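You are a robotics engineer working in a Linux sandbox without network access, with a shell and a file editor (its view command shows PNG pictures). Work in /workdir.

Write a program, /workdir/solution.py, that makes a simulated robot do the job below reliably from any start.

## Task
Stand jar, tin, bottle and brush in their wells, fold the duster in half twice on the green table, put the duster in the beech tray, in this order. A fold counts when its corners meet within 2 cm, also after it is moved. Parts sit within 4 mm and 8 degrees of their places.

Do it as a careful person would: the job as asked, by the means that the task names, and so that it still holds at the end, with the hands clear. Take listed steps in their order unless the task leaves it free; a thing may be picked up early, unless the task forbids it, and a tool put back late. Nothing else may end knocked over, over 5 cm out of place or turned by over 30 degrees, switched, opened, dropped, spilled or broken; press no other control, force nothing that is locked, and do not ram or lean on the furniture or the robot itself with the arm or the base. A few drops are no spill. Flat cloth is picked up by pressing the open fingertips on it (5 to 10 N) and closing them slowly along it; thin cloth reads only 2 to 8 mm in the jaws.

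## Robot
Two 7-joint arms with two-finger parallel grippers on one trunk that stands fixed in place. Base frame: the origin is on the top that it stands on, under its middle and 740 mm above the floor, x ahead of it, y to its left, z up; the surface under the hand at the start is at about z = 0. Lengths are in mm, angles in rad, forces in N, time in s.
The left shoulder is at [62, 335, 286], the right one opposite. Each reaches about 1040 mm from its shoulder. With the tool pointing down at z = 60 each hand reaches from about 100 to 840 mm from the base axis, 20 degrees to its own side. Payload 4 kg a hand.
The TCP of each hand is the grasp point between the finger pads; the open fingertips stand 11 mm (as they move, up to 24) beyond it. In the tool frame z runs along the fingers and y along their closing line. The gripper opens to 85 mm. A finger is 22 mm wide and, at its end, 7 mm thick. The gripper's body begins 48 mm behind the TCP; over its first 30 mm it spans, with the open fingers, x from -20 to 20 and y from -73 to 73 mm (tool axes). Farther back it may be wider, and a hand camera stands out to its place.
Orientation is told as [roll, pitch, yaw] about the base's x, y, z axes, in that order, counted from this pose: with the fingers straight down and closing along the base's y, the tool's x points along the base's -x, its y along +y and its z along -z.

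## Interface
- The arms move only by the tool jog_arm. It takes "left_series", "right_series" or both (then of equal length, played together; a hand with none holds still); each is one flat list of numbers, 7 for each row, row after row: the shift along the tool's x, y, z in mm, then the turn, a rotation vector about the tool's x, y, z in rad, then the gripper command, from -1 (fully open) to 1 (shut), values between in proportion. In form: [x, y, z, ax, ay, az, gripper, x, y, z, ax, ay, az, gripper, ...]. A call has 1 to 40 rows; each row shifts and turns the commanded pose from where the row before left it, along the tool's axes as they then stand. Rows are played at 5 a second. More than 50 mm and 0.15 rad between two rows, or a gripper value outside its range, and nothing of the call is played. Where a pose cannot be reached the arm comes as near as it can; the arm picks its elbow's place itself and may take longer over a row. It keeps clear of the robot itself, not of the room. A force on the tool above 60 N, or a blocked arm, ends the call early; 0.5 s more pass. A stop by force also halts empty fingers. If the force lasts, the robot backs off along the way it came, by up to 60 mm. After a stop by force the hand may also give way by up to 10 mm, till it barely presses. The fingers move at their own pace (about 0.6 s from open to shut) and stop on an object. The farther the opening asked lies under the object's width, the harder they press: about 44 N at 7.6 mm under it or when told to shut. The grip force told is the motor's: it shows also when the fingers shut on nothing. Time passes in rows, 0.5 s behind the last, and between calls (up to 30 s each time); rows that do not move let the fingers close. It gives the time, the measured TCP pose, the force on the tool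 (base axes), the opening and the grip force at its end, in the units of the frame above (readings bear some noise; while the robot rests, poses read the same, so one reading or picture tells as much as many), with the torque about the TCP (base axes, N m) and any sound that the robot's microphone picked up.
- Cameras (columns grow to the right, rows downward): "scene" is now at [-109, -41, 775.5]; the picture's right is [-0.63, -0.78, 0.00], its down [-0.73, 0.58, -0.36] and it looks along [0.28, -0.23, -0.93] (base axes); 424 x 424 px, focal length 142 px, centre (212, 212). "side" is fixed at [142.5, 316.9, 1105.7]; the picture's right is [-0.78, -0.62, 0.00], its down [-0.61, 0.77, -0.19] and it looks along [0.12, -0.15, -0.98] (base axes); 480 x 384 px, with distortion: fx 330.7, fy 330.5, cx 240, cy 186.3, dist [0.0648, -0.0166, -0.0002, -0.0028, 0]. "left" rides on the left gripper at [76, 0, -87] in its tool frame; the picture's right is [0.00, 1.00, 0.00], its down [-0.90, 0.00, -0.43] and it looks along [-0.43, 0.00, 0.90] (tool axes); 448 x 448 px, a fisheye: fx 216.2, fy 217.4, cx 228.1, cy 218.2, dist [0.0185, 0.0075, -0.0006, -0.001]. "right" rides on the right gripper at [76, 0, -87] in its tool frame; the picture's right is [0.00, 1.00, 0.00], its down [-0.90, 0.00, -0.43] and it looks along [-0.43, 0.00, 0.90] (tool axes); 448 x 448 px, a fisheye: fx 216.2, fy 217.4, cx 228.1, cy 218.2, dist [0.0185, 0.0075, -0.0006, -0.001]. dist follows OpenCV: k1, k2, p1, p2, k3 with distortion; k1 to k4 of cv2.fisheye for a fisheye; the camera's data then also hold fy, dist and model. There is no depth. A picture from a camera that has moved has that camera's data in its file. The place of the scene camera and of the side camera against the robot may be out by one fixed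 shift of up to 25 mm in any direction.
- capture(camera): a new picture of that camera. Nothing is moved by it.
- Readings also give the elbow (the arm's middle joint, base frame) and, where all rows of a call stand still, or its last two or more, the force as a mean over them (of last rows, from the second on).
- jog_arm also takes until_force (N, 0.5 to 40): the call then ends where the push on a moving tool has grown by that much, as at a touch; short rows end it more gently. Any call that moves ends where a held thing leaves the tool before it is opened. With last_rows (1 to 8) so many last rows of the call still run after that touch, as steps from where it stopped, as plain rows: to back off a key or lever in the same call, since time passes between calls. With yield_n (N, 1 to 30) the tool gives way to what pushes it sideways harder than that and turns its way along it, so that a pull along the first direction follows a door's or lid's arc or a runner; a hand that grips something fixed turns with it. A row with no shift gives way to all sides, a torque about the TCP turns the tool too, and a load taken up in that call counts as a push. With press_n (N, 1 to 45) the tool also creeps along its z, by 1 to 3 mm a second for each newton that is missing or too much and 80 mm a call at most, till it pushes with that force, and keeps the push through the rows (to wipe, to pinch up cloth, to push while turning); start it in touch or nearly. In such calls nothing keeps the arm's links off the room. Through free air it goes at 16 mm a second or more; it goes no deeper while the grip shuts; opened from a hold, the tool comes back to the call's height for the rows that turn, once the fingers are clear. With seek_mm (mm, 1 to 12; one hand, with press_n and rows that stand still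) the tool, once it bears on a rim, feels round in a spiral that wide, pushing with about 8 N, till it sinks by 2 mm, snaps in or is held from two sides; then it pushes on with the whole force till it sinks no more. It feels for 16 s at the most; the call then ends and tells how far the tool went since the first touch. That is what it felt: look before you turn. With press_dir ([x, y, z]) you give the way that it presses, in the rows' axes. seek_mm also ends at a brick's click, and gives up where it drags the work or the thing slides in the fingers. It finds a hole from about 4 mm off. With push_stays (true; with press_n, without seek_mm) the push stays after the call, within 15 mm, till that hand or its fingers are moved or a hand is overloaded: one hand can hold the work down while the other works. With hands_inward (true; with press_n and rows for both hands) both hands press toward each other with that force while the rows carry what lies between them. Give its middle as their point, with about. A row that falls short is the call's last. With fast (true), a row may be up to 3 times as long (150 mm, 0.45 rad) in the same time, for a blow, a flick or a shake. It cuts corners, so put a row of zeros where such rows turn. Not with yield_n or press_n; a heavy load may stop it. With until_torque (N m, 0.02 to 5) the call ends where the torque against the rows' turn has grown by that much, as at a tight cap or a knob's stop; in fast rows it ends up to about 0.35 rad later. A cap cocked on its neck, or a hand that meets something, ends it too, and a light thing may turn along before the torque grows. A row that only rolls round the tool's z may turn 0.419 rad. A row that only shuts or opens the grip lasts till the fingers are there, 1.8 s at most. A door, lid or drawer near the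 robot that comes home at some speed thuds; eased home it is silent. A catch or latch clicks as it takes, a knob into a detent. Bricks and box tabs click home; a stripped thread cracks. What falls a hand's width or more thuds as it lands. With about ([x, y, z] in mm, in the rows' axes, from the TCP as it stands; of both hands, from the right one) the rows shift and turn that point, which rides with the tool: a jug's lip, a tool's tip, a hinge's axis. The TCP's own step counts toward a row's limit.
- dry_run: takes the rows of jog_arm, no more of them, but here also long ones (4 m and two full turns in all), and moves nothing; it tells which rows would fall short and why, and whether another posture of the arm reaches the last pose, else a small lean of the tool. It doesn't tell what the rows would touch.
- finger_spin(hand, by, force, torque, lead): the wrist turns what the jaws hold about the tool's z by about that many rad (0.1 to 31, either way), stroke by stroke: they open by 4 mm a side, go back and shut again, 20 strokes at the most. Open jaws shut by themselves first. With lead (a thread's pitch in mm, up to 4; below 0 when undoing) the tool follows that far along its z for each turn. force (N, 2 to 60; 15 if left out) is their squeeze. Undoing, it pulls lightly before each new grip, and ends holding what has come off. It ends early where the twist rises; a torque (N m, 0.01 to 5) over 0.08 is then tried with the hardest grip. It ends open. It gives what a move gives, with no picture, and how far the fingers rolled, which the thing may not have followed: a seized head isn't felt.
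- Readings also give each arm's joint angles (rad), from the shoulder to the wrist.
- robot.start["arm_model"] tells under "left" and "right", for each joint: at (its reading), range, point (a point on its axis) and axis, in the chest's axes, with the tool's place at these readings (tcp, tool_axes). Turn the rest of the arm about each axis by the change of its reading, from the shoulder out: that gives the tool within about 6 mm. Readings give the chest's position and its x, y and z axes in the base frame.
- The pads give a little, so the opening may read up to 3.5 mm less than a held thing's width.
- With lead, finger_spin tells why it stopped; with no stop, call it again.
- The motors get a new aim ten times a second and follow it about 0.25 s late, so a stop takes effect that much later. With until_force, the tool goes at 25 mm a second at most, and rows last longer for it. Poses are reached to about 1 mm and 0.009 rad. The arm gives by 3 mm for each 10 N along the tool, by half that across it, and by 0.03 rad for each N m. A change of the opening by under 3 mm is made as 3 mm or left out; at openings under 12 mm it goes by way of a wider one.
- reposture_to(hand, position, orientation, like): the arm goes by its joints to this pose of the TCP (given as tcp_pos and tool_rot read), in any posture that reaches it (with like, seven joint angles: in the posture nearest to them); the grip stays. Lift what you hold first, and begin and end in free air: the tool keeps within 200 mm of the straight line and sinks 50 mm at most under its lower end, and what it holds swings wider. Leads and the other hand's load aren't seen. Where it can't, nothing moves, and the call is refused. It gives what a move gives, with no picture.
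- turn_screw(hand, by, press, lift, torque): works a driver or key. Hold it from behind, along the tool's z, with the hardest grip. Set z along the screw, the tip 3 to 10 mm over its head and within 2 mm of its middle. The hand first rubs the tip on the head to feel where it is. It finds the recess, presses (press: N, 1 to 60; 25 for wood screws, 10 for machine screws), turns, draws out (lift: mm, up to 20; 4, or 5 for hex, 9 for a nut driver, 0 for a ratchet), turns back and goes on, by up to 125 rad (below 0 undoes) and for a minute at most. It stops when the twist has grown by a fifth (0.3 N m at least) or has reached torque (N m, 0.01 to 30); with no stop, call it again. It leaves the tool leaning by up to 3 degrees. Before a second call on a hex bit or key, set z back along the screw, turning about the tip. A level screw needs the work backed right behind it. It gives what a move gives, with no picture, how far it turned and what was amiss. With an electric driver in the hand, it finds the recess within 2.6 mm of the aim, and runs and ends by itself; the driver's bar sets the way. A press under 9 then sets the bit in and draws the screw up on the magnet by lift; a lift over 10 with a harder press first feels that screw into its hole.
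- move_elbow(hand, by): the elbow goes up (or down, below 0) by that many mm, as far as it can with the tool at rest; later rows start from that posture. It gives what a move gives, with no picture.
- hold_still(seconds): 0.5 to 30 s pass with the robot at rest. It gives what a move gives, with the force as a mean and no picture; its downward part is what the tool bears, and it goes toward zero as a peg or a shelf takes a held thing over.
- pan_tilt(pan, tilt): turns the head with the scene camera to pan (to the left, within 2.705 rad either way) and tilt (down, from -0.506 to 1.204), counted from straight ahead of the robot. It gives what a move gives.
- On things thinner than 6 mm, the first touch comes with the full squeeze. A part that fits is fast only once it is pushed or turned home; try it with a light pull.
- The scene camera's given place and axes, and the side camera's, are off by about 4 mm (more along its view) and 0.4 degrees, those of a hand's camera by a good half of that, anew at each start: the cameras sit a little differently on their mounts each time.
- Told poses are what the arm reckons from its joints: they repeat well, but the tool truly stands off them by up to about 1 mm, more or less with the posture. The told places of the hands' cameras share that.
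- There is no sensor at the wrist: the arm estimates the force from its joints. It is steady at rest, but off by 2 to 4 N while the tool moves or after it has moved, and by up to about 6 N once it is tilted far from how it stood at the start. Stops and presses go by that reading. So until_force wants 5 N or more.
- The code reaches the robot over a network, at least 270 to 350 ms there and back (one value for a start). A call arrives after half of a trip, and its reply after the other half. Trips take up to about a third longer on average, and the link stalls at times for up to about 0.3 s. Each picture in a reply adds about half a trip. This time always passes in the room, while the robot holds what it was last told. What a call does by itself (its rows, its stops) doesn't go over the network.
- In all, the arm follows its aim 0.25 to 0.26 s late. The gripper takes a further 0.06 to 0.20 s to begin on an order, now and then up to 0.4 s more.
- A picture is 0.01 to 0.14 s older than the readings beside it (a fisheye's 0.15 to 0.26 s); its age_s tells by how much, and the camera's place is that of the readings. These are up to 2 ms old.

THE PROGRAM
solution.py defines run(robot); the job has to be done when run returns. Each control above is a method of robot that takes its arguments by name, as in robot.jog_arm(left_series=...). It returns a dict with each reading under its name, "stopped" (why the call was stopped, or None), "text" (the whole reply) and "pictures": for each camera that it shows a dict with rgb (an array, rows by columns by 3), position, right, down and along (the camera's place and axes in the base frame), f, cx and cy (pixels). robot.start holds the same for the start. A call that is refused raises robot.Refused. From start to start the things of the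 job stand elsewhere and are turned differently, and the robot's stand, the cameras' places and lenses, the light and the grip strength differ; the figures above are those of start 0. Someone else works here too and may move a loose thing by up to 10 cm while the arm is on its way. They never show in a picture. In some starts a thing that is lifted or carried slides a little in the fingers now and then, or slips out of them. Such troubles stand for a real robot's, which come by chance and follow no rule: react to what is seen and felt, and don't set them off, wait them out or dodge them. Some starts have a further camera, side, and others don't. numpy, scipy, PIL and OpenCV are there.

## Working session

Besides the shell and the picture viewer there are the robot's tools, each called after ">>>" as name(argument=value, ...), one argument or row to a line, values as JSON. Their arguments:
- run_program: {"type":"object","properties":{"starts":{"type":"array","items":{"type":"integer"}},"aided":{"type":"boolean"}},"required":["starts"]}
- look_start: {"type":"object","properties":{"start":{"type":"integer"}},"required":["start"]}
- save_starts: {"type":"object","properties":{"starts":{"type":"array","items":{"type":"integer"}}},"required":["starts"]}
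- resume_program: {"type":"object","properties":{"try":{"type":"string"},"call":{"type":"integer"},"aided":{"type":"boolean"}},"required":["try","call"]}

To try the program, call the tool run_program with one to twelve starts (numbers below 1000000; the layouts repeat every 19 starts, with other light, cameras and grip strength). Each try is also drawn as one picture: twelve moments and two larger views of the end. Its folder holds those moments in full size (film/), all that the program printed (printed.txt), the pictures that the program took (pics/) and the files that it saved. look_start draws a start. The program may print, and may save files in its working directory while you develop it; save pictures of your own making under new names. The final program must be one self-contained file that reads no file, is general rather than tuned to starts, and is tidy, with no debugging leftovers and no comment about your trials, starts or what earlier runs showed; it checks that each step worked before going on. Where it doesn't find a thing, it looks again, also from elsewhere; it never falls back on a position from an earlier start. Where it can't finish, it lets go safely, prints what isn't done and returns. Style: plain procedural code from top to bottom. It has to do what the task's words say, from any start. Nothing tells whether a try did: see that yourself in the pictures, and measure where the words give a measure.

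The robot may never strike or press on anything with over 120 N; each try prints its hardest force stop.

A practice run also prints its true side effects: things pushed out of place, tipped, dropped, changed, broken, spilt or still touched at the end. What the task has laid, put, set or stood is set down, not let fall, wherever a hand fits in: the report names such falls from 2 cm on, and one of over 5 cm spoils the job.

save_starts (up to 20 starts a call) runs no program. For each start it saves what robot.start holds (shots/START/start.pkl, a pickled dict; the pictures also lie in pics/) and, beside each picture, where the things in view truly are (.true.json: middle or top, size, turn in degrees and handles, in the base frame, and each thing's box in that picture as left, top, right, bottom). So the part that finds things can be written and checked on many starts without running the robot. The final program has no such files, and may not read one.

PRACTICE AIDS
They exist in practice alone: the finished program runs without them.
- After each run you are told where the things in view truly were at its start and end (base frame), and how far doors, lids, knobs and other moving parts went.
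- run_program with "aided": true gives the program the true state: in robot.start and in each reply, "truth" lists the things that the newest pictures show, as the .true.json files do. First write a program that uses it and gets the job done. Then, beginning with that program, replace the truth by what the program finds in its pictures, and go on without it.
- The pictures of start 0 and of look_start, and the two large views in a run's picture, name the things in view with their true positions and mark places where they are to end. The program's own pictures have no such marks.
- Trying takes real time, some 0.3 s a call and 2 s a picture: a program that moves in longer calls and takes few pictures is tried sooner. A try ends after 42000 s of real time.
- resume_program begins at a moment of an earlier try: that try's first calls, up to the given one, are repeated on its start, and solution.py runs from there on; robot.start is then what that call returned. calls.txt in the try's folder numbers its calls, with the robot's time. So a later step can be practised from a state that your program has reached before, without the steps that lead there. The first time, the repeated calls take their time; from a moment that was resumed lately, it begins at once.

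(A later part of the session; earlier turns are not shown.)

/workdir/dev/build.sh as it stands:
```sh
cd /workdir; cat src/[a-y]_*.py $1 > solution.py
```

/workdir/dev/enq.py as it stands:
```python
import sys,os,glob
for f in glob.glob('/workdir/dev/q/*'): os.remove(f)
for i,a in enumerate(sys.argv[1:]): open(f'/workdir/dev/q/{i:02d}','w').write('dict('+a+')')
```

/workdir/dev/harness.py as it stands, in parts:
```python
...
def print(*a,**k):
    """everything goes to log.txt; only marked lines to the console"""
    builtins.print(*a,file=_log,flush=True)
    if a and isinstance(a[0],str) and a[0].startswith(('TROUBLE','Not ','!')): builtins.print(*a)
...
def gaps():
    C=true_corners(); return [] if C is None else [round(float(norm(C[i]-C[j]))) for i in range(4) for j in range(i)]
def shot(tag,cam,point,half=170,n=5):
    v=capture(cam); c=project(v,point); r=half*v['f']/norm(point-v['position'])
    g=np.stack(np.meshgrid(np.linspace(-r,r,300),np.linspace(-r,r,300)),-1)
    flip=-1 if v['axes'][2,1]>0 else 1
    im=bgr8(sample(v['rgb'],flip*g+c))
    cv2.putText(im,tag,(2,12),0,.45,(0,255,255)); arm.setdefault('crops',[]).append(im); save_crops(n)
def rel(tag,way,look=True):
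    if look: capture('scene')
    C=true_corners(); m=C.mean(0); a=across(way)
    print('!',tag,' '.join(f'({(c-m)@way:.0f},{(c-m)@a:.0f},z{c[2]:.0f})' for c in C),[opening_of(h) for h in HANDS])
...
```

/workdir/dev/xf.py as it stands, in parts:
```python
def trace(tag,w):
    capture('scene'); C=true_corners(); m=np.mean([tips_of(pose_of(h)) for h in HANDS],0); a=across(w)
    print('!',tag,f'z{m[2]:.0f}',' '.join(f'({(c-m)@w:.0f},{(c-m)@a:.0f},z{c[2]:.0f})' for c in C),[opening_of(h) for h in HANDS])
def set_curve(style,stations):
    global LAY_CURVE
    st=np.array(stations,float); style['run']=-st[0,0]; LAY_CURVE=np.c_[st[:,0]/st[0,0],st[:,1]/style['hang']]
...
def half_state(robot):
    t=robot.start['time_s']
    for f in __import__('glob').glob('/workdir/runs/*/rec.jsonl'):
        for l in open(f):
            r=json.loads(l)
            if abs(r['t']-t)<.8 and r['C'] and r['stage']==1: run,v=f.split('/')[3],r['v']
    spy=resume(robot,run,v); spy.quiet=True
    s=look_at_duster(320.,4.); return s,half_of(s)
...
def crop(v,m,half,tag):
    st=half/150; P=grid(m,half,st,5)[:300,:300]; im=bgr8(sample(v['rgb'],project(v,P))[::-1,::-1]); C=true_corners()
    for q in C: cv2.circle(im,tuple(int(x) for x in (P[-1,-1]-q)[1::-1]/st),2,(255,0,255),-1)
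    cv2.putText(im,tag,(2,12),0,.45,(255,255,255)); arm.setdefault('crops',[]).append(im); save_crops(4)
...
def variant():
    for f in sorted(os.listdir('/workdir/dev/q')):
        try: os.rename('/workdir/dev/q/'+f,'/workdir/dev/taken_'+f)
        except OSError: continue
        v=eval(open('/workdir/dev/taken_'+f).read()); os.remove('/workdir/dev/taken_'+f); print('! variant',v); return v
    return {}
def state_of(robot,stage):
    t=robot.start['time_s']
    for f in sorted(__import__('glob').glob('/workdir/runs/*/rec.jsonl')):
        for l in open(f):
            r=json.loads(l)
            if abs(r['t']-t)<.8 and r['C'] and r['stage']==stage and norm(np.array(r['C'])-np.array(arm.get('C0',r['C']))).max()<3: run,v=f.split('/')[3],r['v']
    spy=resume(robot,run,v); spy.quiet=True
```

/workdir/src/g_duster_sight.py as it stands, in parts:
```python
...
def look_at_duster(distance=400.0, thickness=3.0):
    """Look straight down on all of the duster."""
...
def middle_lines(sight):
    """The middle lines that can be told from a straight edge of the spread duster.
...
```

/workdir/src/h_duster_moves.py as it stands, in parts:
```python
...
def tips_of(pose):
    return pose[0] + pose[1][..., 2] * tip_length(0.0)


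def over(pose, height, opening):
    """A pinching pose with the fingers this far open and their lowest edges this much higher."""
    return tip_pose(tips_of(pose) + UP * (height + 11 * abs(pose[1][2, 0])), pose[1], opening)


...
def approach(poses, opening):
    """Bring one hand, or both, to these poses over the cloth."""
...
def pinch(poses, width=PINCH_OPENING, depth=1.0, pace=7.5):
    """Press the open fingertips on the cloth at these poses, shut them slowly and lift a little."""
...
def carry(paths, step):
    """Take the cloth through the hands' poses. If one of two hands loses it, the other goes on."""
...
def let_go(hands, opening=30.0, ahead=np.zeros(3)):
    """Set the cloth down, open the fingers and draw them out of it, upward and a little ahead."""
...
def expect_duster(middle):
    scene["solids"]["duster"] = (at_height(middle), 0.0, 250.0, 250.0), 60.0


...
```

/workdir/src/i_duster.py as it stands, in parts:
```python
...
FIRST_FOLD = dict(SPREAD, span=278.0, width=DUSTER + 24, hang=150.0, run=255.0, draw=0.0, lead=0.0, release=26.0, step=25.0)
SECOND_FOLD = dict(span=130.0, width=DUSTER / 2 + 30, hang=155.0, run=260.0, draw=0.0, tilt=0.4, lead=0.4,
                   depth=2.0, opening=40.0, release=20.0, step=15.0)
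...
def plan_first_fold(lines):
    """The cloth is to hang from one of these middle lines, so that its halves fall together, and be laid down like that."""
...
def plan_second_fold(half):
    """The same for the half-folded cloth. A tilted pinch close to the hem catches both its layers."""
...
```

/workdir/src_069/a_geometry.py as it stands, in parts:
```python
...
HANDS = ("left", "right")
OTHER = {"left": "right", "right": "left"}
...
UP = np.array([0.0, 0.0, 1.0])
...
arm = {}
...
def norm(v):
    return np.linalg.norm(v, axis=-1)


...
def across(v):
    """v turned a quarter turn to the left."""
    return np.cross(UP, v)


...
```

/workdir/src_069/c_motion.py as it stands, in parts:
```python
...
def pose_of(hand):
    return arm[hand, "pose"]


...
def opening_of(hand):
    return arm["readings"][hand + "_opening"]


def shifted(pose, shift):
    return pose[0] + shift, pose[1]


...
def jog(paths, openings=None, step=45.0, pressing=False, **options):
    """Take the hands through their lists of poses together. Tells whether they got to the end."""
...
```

View /workdir/out/t.png

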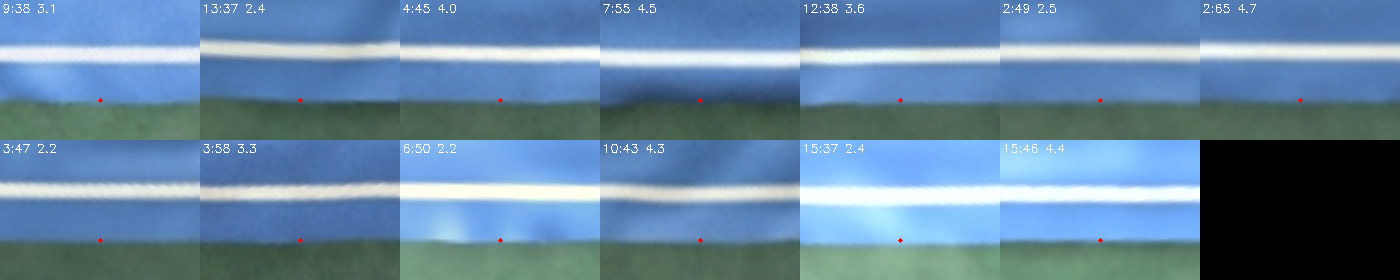

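```bash
cd /workdir; for r in 6:234 15:194 2:214 3:193 10:132; do grep -E "^ *${r#*:}\b" runs/096_start${r%:*}/calls.txt | cut -c1-100; done
cat > dev/x43.py <<'EOF'
def press(poses,width,depth):
    if not jog({h:[over(p,-depth,width)] for h,p in poses.items()},pressing=True,until_force=40): print('! stop')
    return [arm['readings'][h+'_contact_force'][2] for h in poses]
def close(poses,width,depth,pace):
    ops=[*np.arange(width,0,-pace),0.,0.,0.]
    jog({h:[over(p,-depth+.6*(1-o/width),o) for o in ops] for h,p in poses.items()},dict.fromkeys(poses,ops),pressing=True)
def fold2(V):
    s,half=half_state(arm['r0']); inw=half['inward']; W=V.get('width',40.); D=V.get('depth',2.); pace=V.get('pace',7.5)
    SECOND_FOLD['tilt']=V.get('lam',.4); half['hem']=half['hem']+inw*(V.get('bite',7.5)-7.5)+across(inw)*V.get('phase',0)
    plan=plan_second_fold(half); P=plan['take']; H=min(HANDS,key=lambda h:norm(tips_of(P[h])-half['hem'])); F=OTHER[H]; log=[]
    approach({h:over(p,90,W) for h,p in P.items()},W); jog({h:[over(p,30,W)] for h,p in P.items()})
    if V.get('pre'):
        press({F:P[F]},W,2.); close({F:P[F]},W,2.,7.5); jog({F:[shifted(over(P[F],z,0.),-inw*V.get('pull',0)*z/V['pre']) for z in (4,8,V['pre'])]})
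        if V.get('pic'): shot('pre',H,half['hem']+inw*40,100,4)
        log.append(press({H:P[H]},W,D)); close({H:P[H]},W,D,pace)
    else: log.append(press(P,W,D)); close(P,W,D,pace)
    log.append(opening_of(H))
    for k in range(V.get('regrip',0)):
        w=V.get('w2',24.); jog({H:[over(P[H],3,0.)]*1+[over(P[H],3,w)]*3},{H:[0.,w,w,w]}); press({H:P[H]},w,D); close({H:P[H]},w,D,pace); log.append(opening_of(H))
    jog({H:[over(P[H],z-D,0.) for z in (4,8,25)]} if V.get('pre') else {h:[over(p,z-D,0.) for z in (4,8,25)] for h,p in P.items()}); log.append(opening_of(H))
    carry({h:(p[0][:1],p[1][:1]) for h,p in plan['paths'].items()},15); log.append(opening_of(H)); print('! hem',H,log,opening_of(F))
    trace('top',across(plan['lines'][0]))
def fold1(V):
    state_of(arm['r0'],'flat'); s=look_at_duster(400.,2.)
    if 'curve' in V: set_curve(FIRST_FOLD,V['curve'])
    FIRST_FOLD.update(V.get('style',{})); plan=plan_first_fold([l for l in middle_lines(s) if l[0]<12]); n=len(plan['lines']); w=plan['way']; print('! plan',round(plan['cost'],1),w.round(1),plan['sign'])
    st=lambda a,b:{h:(p[0][a:b],p[1][a:b]) for h,p in plan['paths'].items()}
    pinch(plan['take']); carry(st(0,1),25); carry(st(1,6),25); trace('hang',w); last=6
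    if V.get('shake'):
        jog({h:[shifted(pose_of(h),d*k) for d in [np.array(V['shake'][0])*w+UP*V['shake'][1]] for k in (1,0,1,0,0,0,0)] for h in HANDS},step=140,fast=True); trace('shaken',w)
    for k in V.get('marks',()): carry(st(last,6+k),V.get('pace',22)); last=6+k; trace(f'st{k}',w)
    if last<n: carry(st(last,n),V.get('pace',22))
    expect_duster(plan['middle']); let_go(HANDS,plan['release']); s=look_at_duster(320.,4.); rel('end',w,False); print('! gap',sorted(gaps())[:2]); crop(s['view'],s['box'][0],190,'end')
def run(robot):
    arm['r0']=robot; V=variant()
    try: (fold1 if V.get('f')==1 else fold2)(V)
    except Trouble as t: print('TROUBLE',t)
EOF
sh dev/build.sh "dev/harness.py dev/xf.py dev/x43.py"; python3 dev/enq.py "pre=35,pic=1" "pre=35,pic=1" "depth=8." "f=1,marks=(1,2,3)"
```

```text
234 751.6 s capture
194 655.2 s capture
214 678.6 s capture
193 603.5 s capture
132 404.2 s capture
```

>>> resume_program(
  try="096_start6",
  call=234,
  aided=true,
)

```text
start 6: the program ran to its end; ended at 802 s after 17 calls; force stops 0; side effects: flannel is still touched; picture: runs/097_start6/film.png
truly, at the start (base frame, mm): oak holder middle [306.0, 8.0, 14.0], turned -84.0 degrees; beeswax jar middle [452.0, 95.0, 27.0], turned -3.0 degrees; polish tin middle [463.0, -228.0, 19.0], turned -10.0 degrees; oil bottle middle [521.0, -117.0, 50.0], turned -102.0 degrees; stubby brush middle [481.0, -17.0, 53.0], turned 133.0 degrees; duster middle [209.0, 551.0, 21.0], its own corners [[153.0, 575.0, 1.0], [214.0, 639.0, 5.0], [295.0, 611.0, 2.0], [244.0, 396.0, 11.0]], 27% lying open; green table top [215.0, 10.0, 0.0], turned 90.0 degrees; beech tray top [439.0, 595.0, 4.0], turned 90.0 degrees; polish board middle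 [481.0, -70.0, 4.0], turned 84.0 degrees; beech tray middle [439.0, 595.0, 13.0], turned 90.0 degrees
truly, at the end (base frame, mm): oak holder middle [306.0, 7.0, 14.0], turned -84.0 degrees; beeswax jar middle [300.0, 76.0, 35.0], turned -24.0 degrees; polish tin middle [305.0, 21.0, 43.0], turned -169.0 degrees; oil bottle middle [309.0, -28.0, 50.0], turned -142.0 degrees; stubby brush middle [313.0, -71.0, 53.0], turned 94.0 degrees; duster middle [410.0, 196.0, 100.0], its own corners [[347.0, 219.0, 1.0], [421.0, 287.0, 65.0], [417.0, 278.0, 33.0], [461.0, 164.0, 1.0]], 13% lying open; green table top [215.0, 10.0, 0.0], turned 90.0 degrees; beech tray top [439.0, 595.0, 4.0], turned 90.0 degrees; polish board middle [481.0, -70.0, 4.0], turned 84.0 degrees; beech tray middle [439.0, 595.0, 13.0], turned 90.0 degrees
! variant {'pre': 35, 'pic': 1}
! hem left [[9.1], 2.2, 1.9, 1.9] 1.9
! top z178 (63,2,z1) (-10,-68,z65) (-7,-59,z33) (-53,54,z1) [1.9, 1.9]
```

>>> resume_program(
  try="096_start15",
  call=194,
  aided=true,
)

```text
start 15: the program ran to its end; ended at 713 s after 18 calls; force stops 0; side effects: flannel is still touched; picture: runs/098_start15/film.png
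truly, at the start (base frame, mm): oak holder middle [134.0, 60.0, 14.0], turned -60.0 degrees; beeswax jar middle [304.0, -90.0, 35.0], turned 16.0 degrees; polish tin middle [141.0, -168.0, 43.0], turned -113.0 degrees; oil bottle middle [277.0, -203.0, 15.0], turned 44.0 degrees; stubby brush middle [358.0, -14.0, 45.0], turned -95.0 degrees; duster middle [507.0, 472.0, 26.0], its own corners [[464.0, 505.0, 1.0], [573.0, 540.0, 9.0], [603.0, 498.0, 1.0], [409.0, 470.0, 1.0]], 18% lying open; green table top [88.0, 138.0, 0.0], turned 45.0 degrees; beech tray top [637.0, 301.0, 4.0], turned 42.0 degrees; beech tray middle [637.0, 301.0, 13.0], turned 42.0 degrees; polish board middle [231.0, -119.0, 4.0], turned 43.0 degrees
truly, at the end (base frame, mm): oak holder middle [134.0, 61.0, 14.0], turned -60.0 degrees; beeswax jar middle [100.0, 121.0, 35.0], turned 18.0 degrees; polish tin middle [128.0, 73.0, 43.0], turned 139.0 degrees; oil bottle middle [152.0, 31.0, 50.0], turned 100.0 degrees; stubby brush middle [175.0, -7.0, 53.0], turned -108.0 degrees; duster middle [351.0, 122.0, 108.0], its own corners [[430.0, 159.0, 45.0], [396.0, 180.0, 45.0], [355.0, 143.0, 1.0], [369.0, 120.0, 1.0]], 10% lying open; green table top [88.0, 138.0, 0.0], turned 45.0 degrees; beech tray top [637.0, 301.0, 4.0], turned 42.0 degrees; polish board middle [231.0, -119.0, 4.0], turned 43.0 degrees; beech tray middle [637.0, 301.0, 13.0], turned 42.0 degrees
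! variant {'pre': 35, 'pic': 1}
! hem left [[10.1], 2.4, 2.4, 2.4] 2.7
! top z179 (-25,-67,z45) (13,-58,z45) (15,-2,z1) (-11,4,z1) [2.4, 2.7]
```

>>> resume_program(
  try="096_start15",
  call=194,
  aided=true,
)

```text
start 15: the program ran to its end; ended at 696 s after 14 calls; force stops 0; side effects: flannel is still touched; picture: runs/099_start15/film.png
truly, at the start (base frame, mm): oak holder middle [134.0, 60.0, 14.0], turned -60.0 degrees; beeswax jar middle [304.0, -90.0, 35.0], turned 16.0 degrees; polish tin middle [141.0, -168.0, 43.0], turned -113.0 degrees; oil bottle middle [277.0, -203.0, 15.0], turned 44.0 degrees; stubby brush middle [358.0, -14.0, 45.0], turned -95.0 degrees; duster middle [507.0, 472.0, 26.0], its own corners [[464.0, 505.0, 1.0], [573.0, 540.0, 9.0], [603.0, 498.0, 1.0], [409.0, 470.0, 1.0]], 18% lying open; green table top [88.0, 138.0, 0.0], turned 45.0 degrees; beech tray top [637.0, 301.0, 4.0], turned 42.0 degrees; beech tray middle [637.0, 301.0, 13.0], turned 42.0 degrees; polish board middle [231.0, -119.0, 4.0], turned 43.0 degrees
truly, at the end (base frame, mm): oak holder middle [134.0, 61.0, 14.0], turned -60.0 degrees; beeswax jar middle [100.0, 121.0, 35.0], turned 18.0 degrees; polish tin middle [128.0, 73.0, 43.0], turned 139.0 degrees; oil bottle middle [152.0, 31.0, 50.0], turned 100.0 degrees; stubby brush middle [175.0, -7.0, 53.0], turned -108.0 degrees; duster middle [351.0, 119.0, 98.0], its own corners [[434.0, 169.0, 43.0], [408.0, 180.0, 38.0], [338.0, 165.0, 1.0], [398.0, 115.0, 1.0]], 12% lying open; green table top [88.0, 138.0, 0.0], turned 45.0 degrees; beech tray top [637.0, 301.0, 4.0], turned 42.0 degrees; polish board middle [231.0, -119.0, 4.0], turned 43.0 degrees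; beech tray middle [637.0, 301.0, 13.0], turned 42.0 degrees
! variant {'depth': 8.0}
! hem left [[24.0, 20.1], 2.4, 2.4, 2.4] 2.0
! top z179 (-23,-77,z43) (-1,-65,z38) (42,-6,z1) (-36,-13,z1) [2.4, 2.0]
```

>>> resume_program(
  try="096_start3",
  call=193,
  aided=true,
)

```text
start 3: the program ran to its end; ended at 670 s after 27 calls; force stops 0; side effects: none; picture: runs/100_start3/film.png
truly, at the start (base frame, mm): oak holder middle [223.0, 172.0, 14.0], turned 42.0 degrees; beeswax jar middle [377.0, 208.0, 35.0], turned 90.0 degrees; polish tin middle [500.0, 174.0, 19.0], turned 90.0 degrees; oil bottle middle [436.0, 102.0, 50.0], turned -179.0 degrees; stubby brush middle [427.0, 220.0, 53.0], turned -1.0 degrees; duster middle [172.0, 727.0, 26.0], its own corners [[128.0, 743.0, 1.0], [206.0, 823.0, 6.0], [237.0, 785.0, 1.0], [128.0, 663.0, 1.0]], 18% lying open; green table top [115.0, 210.0, 0.0], turned 90.0 degrees; beech tray top [375.0, 719.0, 4.0], turned 107.0 degrees; polish board middle [395.0, 130.0, 4.0], turned 90.0 degrees; beech tray middle [375.0, 719.0, 13.0], turned 107.0 degrees
truly, at the end (base frame, mm): oak holder middle [219.0, 173.0, 14.0], turned 43.0 degrees; beeswax jar middle [168.0, 126.0, 35.0], turned 88.0 degrees; polish tin middle [210.0, 164.0, 43.0], turned 94.0 degrees; oil bottle middle [245.0, 197.0, 50.0], turned 178.0 degrees; stubby brush middle [276.0, 228.0, 53.0], turned -17.0 degrees; duster middle [405.0, -161.0, 3.0], its own corners [[329.0, -318.0, 1.0], [373.0, -285.0, 1.0], [336.0, -3.0, 1.0], [332.0, -4.0, 3.0]], 50% lying open; green table top [115.0, 210.0, 0.0], turned 90.0 degrees; beech tray top [375.0, 719.0, 4.0], turned 107.0 degrees; polish board middle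 [395.0, 130.0, 4.0], turned 90.0 degrees
! variant {'f': 1, 'marks': (1, 2, 3)}
! plan 0.7 [ 1. -0.  0.] 1
! hang z172 (18,-149,z31) (36,-148,z39) (19,155,z31) (6,153,z35) [2.2, 2.2]
! st1 z155 (8,-148,z12) (26,-145,z19) (3,155,z12) (-8,153,z17) [2.2, 2.2]
! st2 z124 (-44,-152,z1) (-6,-128,z1) (-41,155,z1) (-48,154,z2) [2.2, 2.2]
! st3 z70 (-115,-159,z1) (-60,-121,z2) (-100,157,z1) (-107,155,z3) [2.2, 2.2]
! end (-13,-166,z1) (31,-132,z1) (-7,150,z1) (-11,148,z3) [85.1, 26.3]
! gap [5, 55]
```

```bash
cd /workdir; rm -f dev/q/*; python3 dev/enq.py "bite=15" "bite=2" "phase=-5" "phase=5" "f=1,marks=(2,3,4),curve=[(-330,172),(-305,152),(-255,135),(-165,118),(-85,75),(-30,32),(0,11)]" "f=1,marks=(3,4),curve=[(-380,172),(-350,154),(-281,124),(-209,70),(-150,30),(-75,25),(0,11)]"; ls dev/q
```

```text
00
01
02
03
04
05
```

>>> resume_program(
  try="096_start15",
  call=194,
  aided=true,
)

```text
start 15: the program ran to its end; ended at 699 s after 13 calls; force stops 0; side effects: flannel is still touched; picture: runs/101_start15/film.png
truly, at the start (base frame, mm): oak holder middle [134.0, 60.0, 14.0], turned -60.0 degrees; beeswax jar middle [304.0, -90.0, 35.0], turned 16.0 degrees; polish tin middle [141.0, -168.0, 43.0], turned -113.0 degrees; oil bottle middle [277.0, -203.0, 15.0], turned 44.0 degrees; stubby brush middle [358.0, -14.0, 45.0], turned -95.0 degrees; duster middle [507.0, 472.0, 26.0], its own corners [[464.0, 505.0, 1.0], [573.0, 540.0, 9.0], [603.0, 498.0, 1.0], [409.0, 470.0, 1.0]], 18% lying open; green table top [88.0, 138.0, 0.0], turned 45.0 degrees; beech tray top [637.0, 301.0, 4.0], turned 42.0 degrees; beech tray middle [637.0, 301.0, 13.0], turned 42.0 degrees; polish board middle [231.0, -119.0, 4.0], turned 43.0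 degrees
truly, at the end (base frame, mm): oak holder middle [134.0, 61.0, 14.0], turned -60.0 degrees; beeswax jar middle [100.0, 121.0, 35.0], turned 18.0 degrees; polish tin middle [128.0, 73.0, 43.0], turned 139.0 degrees; oil bottle middle [152.0, 31.0, 50.0], turned 100.0 degrees; stubby brush middle [175.0, -7.0, 53.0], turned -108.0 degrees; duster middle [372.0, 137.0, 112.0], its own corners [[451.0, 163.0, 52.0], [415.0, 194.0, 44.0], [419.0, 189.0, 35.0], [423.0, 182.0, 34.0]], 8% lying open; green table top [88.0, 138.0, 0.0], turned 45.0 degrees; beech tray top [637.0, 301.0, 4.0], turned 42.0 degrees; polish board middle [231.0, -119.0, 4.0], turned 43.0 degrees; beech tray middle [637.0, 301.0, 13.0], turned 42.0 degrees
! variant {'bite': 15}
! hem left [[8.4, 5.9], 3.1, 3.1, 3.1] 3.1
! top z179 (-26,-88,z50) (11,-84,z44) (3,-84,z36) (-4,-81,z34) [3.1, 3.1]
```

>>> resume_program(
  try="096_start15",
  call=194,
  aided=true,
)

```text
start 15: the program ran to its end; ended at 696 s after 14 calls; force stops 0; side effects: flannel is still touched; picture: runs/102_start15/film.png
truly, at the start (base frame, mm): oak holder middle [134.0, 60.0, 14.0], turned -60.0 degrees; beeswax jar middle [304.0, -90.0, 35.0], turned 16.0 degrees; polish tin middle [141.0, -168.0, 43.0], turned -113.0 degrees; oil bottle middle [277.0, -203.0, 15.0], turned 44.0 degrees; stubby brush middle [358.0, -14.0, 45.0], turned -95.0 degrees; duster middle [507.0, 472.0, 26.0], its own corners [[464.0, 505.0, 1.0], [573.0, 540.0, 9.0], [603.0, 498.0, 1.0], [409.0, 470.0, 1.0]], 18% lying open; green table top [88.0, 138.0, 0.0], turned 45.0 degrees; beech tray top [637.0, 301.0, 4.0], turned 42.0 degrees; beech tray middle [637.0, 301.0, 13.0], turned 42.0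 degrees; polish board middle [231.0, -119.0, 4.0], turned 43.0 degrees
truly, at the end (base frame, mm): oak holder middle [134.0, 61.0, 14.0], turned -60.0 degrees; beeswax jar middle [100.0, 121.0, 35.0], turned 18.0 degrees; polish tin middle [128.0, 73.0, 43.0], turned 139.0 degrees; oil bottle middle [152.0, 31.0, 50.0], turned 100.0 degrees; stubby brush middle [175.0, -7.0, 53.0], turned -108.0 degrees; duster middle [365.0, 134.0, 113.0], its own corners [[426.0, 167.0, 40.0], [407.0, 185.0, 40.0], [409.0, 180.0, 32.0], [413.0, 174.0, 33.0]], 7% lying open; green table top [88.0, 138.0, 0.0], turned 45.0 degrees; beech tray top [637.0, 301.0, 4.0], turned 42.0 degrees; polish board middle [231.0, -119.0, 4.0], turned 43.0 degrees; beech tray middle [637.0, 301.0, 13.0], turned 42.0 degrees
! variant {'bite': 2}
! hem left [[7.1, 9.8], 4.1, 3.7, 3.7] 2.4
! top z178 (-18,-66,z40) (8,-66,z40) (5,-64,z33) (-2,-62,z33) [3.7, 2.4]
```

>>> resume_program(
  try="096_start15",
  call=194,
  aided=true,
)

```text
start 15: the program ran to its end; ended at 701 s after 14 calls; force stops 0; side effects: flannel is still touched; picture: runs/103_start15/film.png
truly, at the start (base frame, mm): oak holder middle [134.0, 60.0, 14.0], turned -60.0 degrees; beeswax jar middle [304.0, -90.0, 35.0], turned 16.0 degrees; polish tin middle [141.0, -168.0, 43.0], turned -113.0 degrees; oil bottle middle [277.0, -203.0, 15.0], turned 44.0 degrees; stubby brush middle [358.0, -14.0, 45.0], turned -95.0 degrees; duster middle [507.0, 472.0, 26.0], its own corners [[464.0, 505.0, 1.0], [573.0, 540.0, 9.0], [603.0, 498.0, 1.0], [409.0, 470.0, 1.0]], 18% lying open; green table top [88.0, 138.0, 0.0], turned 45.0 degrees; beech tray top [637.0, 301.0, 4.0], turned 42.0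 degrees; beech tray middle [637.0, 301.0, 13.0], turned 42.0 degrees; polish board middle [231.0, -119.0, 4.0], turned 43.0 degrees
truly, at the end (base frame, mm): oak holder middle [134.0, 61.0, 14.0], turned -60.0 degrees; beeswax jar middle [100.0, 121.0, 35.0], turned 18.0 degrees; polish tin middle [128.0, 73.0, 43.0], turned 139.0 degrees; oil bottle middle [152.0, 31.0, 50.0], turned 100.0 degrees; stubby brush middle [175.0, -7.0, 53.0], turned -108.0 degrees; duster middle [367.0, 134.0, 113.0], its own corners [[422.0, 167.0, 40.0], [410.0, 190.0, 43.0], [410.0, 184.0, 32.0], [416.0, 178.0, 33.0]], 9% lying open; green table top [88.0, 138.0, 0.0], turned 45.0 degrees; beech tray top [637.0, 301.0, 4.0], turned 42.0 degrees; polish board middle [231.0, -119.0, 4.0], turned 43.0 degrees; beech tray middle [637.0, 301.0, 13.0], turned 42.0 degrees
! variant {'phase': -5}
! hem left [[9.6, 9.7], 3.7, 3.7, 3.7] 2.7
! top z179 (-17,-66,z40) (7,-75,z43) (2,-71,z33) (-6,-70,z33) [3.7, 2.7]
```

>>> resume_program(
  try="096_start15",
  call=194,
  aided=true,
)

```text
start 15: the program ran to its end; ended at 700 s after 14 calls; force stops 0; side effects: flannel is still touched; picture: runs/104_start15/film.png
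truly, at the start (base frame, mm): oak holder middle [134.0, 60.0, 14.0], turned -60.0 degrees; beeswax jar middle [304.0, -90.0, 35.0], turned 16.0 degrees; polish tin middle [141.0, -168.0, 43.0], turned -113.0 degrees; oil bottle middle [277.0, -203.0, 15.0], turned 44.0 degrees; stubby brush middle [358.0, -14.0, 45.0], turned -95.0 degrees; duster middle [507.0, 472.0, 26.0], its own corners [[464.0, 505.0, 1.0], [573.0, 540.0, 9.0], [603.0, 498.0, 1.0], [409.0, 470.0, 1.0]], 18% lying open; green table top [88.0, 138.0, 0.0], turned 45.0 degrees; beech tray top [637.0, 301.0, 4.0], turned 42.0 degrees; beech tray middle [637.0, 301.0, 13.0], turned 42.0 degrees; polish board middle [231.0, -119.0, 4.0], turned 43.0 degrees
truly, at the end (base frame, mm): oak holder middle [134.0, 61.0, 14.0], turned -60.0 degrees; beeswax jar middle [100.0, 121.0, 35.0], turned 18.0 degrees; polish tin middle [128.0, 73.0, 43.0], turned 139.0 degrees; oil bottle middle [152.0, 31.0, 50.0], turned 100.0 degrees; stubby brush middle [175.0, -7.0, 53.0], turned -108.0 degrees; duster middle [353.0, 117.0, 97.0], its own corners [[432.0, 172.0, 42.0], [409.0, 176.0, 36.0], [358.0, 171.0, 1.0], [370.0, 69.0, 1.0]], 12% lying open; green table top [88.0, 138.0, 0.0], turned 45.0 degrees; beech tray top [637.0, 301.0, 4.0], turned 42.0 degrees; polish board middle [231.0, -119.0, 4.0], turned 43.0 degrees; beech tray middle [637.0, 301.0, 13.0], turned 42.0 degrees
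! variant {'phase': 5}
! hem left [[9.0, 9.3], 2.4, 2.4, 2.4] 2.4
! top z178 (-14,-77,z42) (5,-63,z37) (36,-23,z1) (-47,38,z1) [2.4, 2.4]
```

>>> resume_program(
  try="096_start3",
  call=193,
  aided=true,
)

```text
start 3: the program ran to its end; ended at 679 s after 29 calls; force stops 0; side effects: none; picture: runs/105_start3/film.png
truly, at the start (base frame, mm): oak holder middle [223.0, 172.0, 14.0], turned 42.0 degrees; beeswax jar middle [377.0, 208.0, 35.0], turned 90.0 degrees; polish tin middle [500.0, 174.0, 19.0], turned 90.0 degrees; oil bottle middle [436.0, 102.0, 50.0], turned -179.0 degrees; stubby brush middle [427.0, 220.0, 53.0], turned -1.0 degrees; duster middle [172.0, 727.0, 26.0], its own corners [[128.0, 743.0, 1.0], [206.0, 823.0, 6.0], [237.0, 785.0, 1.0], [128.0, 663.0, 1.0]], 18% lying open; green table top [115.0, 210.0, 0.0], turned 90.0 degrees; beech tray top [375.0, 719.0, 4.0], turned 107.0 degrees; polish board middle [395.0, 130.0, 4.0], turned 90.0 degrees; beech tray middle [375.0, 719.0, 13.0], turned 107.0 degrees
truly, at the end (base frame, mm): oak holder middle [219.0, 173.0, 14.0], turned 43.0 degrees; beeswax jar middle [168.0, 126.0, 35.0], turned 88.0 degrees; polish tin middle [210.0, 164.0, 43.0], turned 94.0 degrees; oil bottle middle [245.0, 197.0, 50.0], turned 178.0 degrees; stubby brush middle [276.0, 228.0, 53.0], turned -17.0 degrees; duster middle [333.0, -168.0, 3.0], its own corners [[190.0, -269.0, 3.0], [197.0, -272.0, 1.0], [351.0, 4.0, 1.0], [349.0, 4.0, 4.0]], 50% lying open; green table top [115.0, 210.0, 0.0], turned 90.0 degrees; beech tray top [375.0, 719.0, 4.0], turned 107.0 degrees; polish board middle [395.0, 130.0, 4.0], turned 90.0 degrees
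! variant {'f': 1, 'marks': (2, 3, 4), 'curve': [(-330, 172), (-305, 152), (-255, 135), (-165, 118), (-85, 75), (-30, 32), (0, 11)]}
! plan 1.2 [ 0.9 -0.5  0. ] 1
! hang z173 (11,-147,z30) (30,-147,z39) (1,154,z29) (-5,154,z34) [2.2, 2.2]
! st2 z135 (-27,-155,z1) (-2,-149,z1) (-29,156,z1) (-33,156,z3) [2.2, 2.2]
! st3 z118 (-64,-160,z1) (-57,-158,z1) (-58,156,z1) (-61,156,z2) [2.2, 2.2]
! st4 z75 (-107,-159,z3) (-99,-158,z1) (-101,156,z1) (-104,156,z4) [2.2, 2.2]
! end (-3,-158,z3) (5,-158,z1) (0,158,z1) (-2,157,z4) [25.5, 85.1]
! gap [4, 8]
```

>>> resume_program(
  try="096_start3",
  call=193,
  aided=true,
)

```text
start 3: the program ran to its end; ended at 672 s after 26 calls; force stops 0; side effects: none; picture: runs/106_start3/film.png
truly, at the start (base frame, mm): oak holder middle [223.0, 172.0, 14.0], turned 42.0 degrees; beeswax jar middle [377.0, 208.0, 35.0], turned 90.0 degrees; polish tin middle [500.0, 174.0, 19.0], turned 90.0 degrees; oil bottle middle [436.0, 102.0, 50.0], turned -179.0 degrees; stubby brush middle [427.0, 220.0, 53.0], turned -1.0 degrees; duster middle [172.0, 727.0, 26.0], its own corners [[128.0, 743.0, 1.0], [206.0, 823.0, 6.0], [237.0, 785.0, 1.0], [128.0, 663.0, 1.0]], 18% lying open; green table top [115.0, 210.0, 0.0], turned 90.0 degrees; beech tray top [375.0, 719.0, 4.0], turned 107.0 degrees; polish board middle [395.0, 130.0, 4.0], turned 90.0 degrees; beech tray middle [375.0, 719.0, 13.0], turned 107.0 degrees
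truly, at the end (base frame, mm): oak holder middle [219.0, 173.0, 14.0], turned 43.0 degrees; beeswax jar middle [168.0, 126.0, 35.0], turned 88.0 degrees; polish tin middle [210.0, 164.0, 43.0], turned 94.0 degrees; oil bottle middle [245.0, 197.0, 50.0], turned 178.0 degrees; stubby brush middle [276.0, 228.0, 53.0], turned -17.0 degrees; duster middle [410.0, -139.0, 4.0], its own corners [[285.0, -262.0, 1.0], [319.0, -255.0, 1.0], [397.0, 29.0, 11.0], [394.0, 31.0, 14.0]], 50% lying open; green table top [115.0, 210.0, 0.0], turned 90.0 degrees; beech tray top [375.0, 719.0, 4.0], turned 107.0 degrees; polish board middle [395.0, 130.0, 4.0], turned 90.0 degrees
! variant {'f': 1, 'marks': (3, 4), 'curve': [(-380, 172), (-350, 154), (-281, 124), (-209, 70), (-150, 30), (-75, 25), (0, 11)]}
! plan 1.8 [ 0.9 -0.3  0. ] 1
! hang z172 (16,-150,z28) (31,-149,z37) (21,155,z30) (16,151,z36) [2.2, 2.2]
! st3 z71 (-115,-154,z1) (-75,-137,z1) (-104,156,z1) (-107,158,z4) [2.2, 2.2]
! st4 z30 (-133,-161,z1) (-107,-142,z1) (-128,154,z1) (-132,156,z4) [2.2, 2.2]
! end (-9,-161,z1) (20,-142,z1) (-4,151,z11) (-7,152,z14) [26.3, 85.1]
! gap [5, 35]
```

```bash
cd /workdir; ls; wc -l src/*.py dev/harness.py; cat dev/build.sh
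```

```text
__pycache__
dev
log.txt
out
pics
runs
shots
solution.py
src
src_069
start0
   107 src/a_geometry.py
   156 src/b_model.py
   216 src/c_motion.py
   209 src/d_vision.py
   260 src/e_survey.py
   316 src/f_items.py
   241 src/g_duster_sight.py
   310 src/h_duster_moves.py
   330 src/i_duster.py
   106 dev/harness.py
  2251 total
cd /workdir; cat src/[a-y]_*.py $1 > solution.py
```

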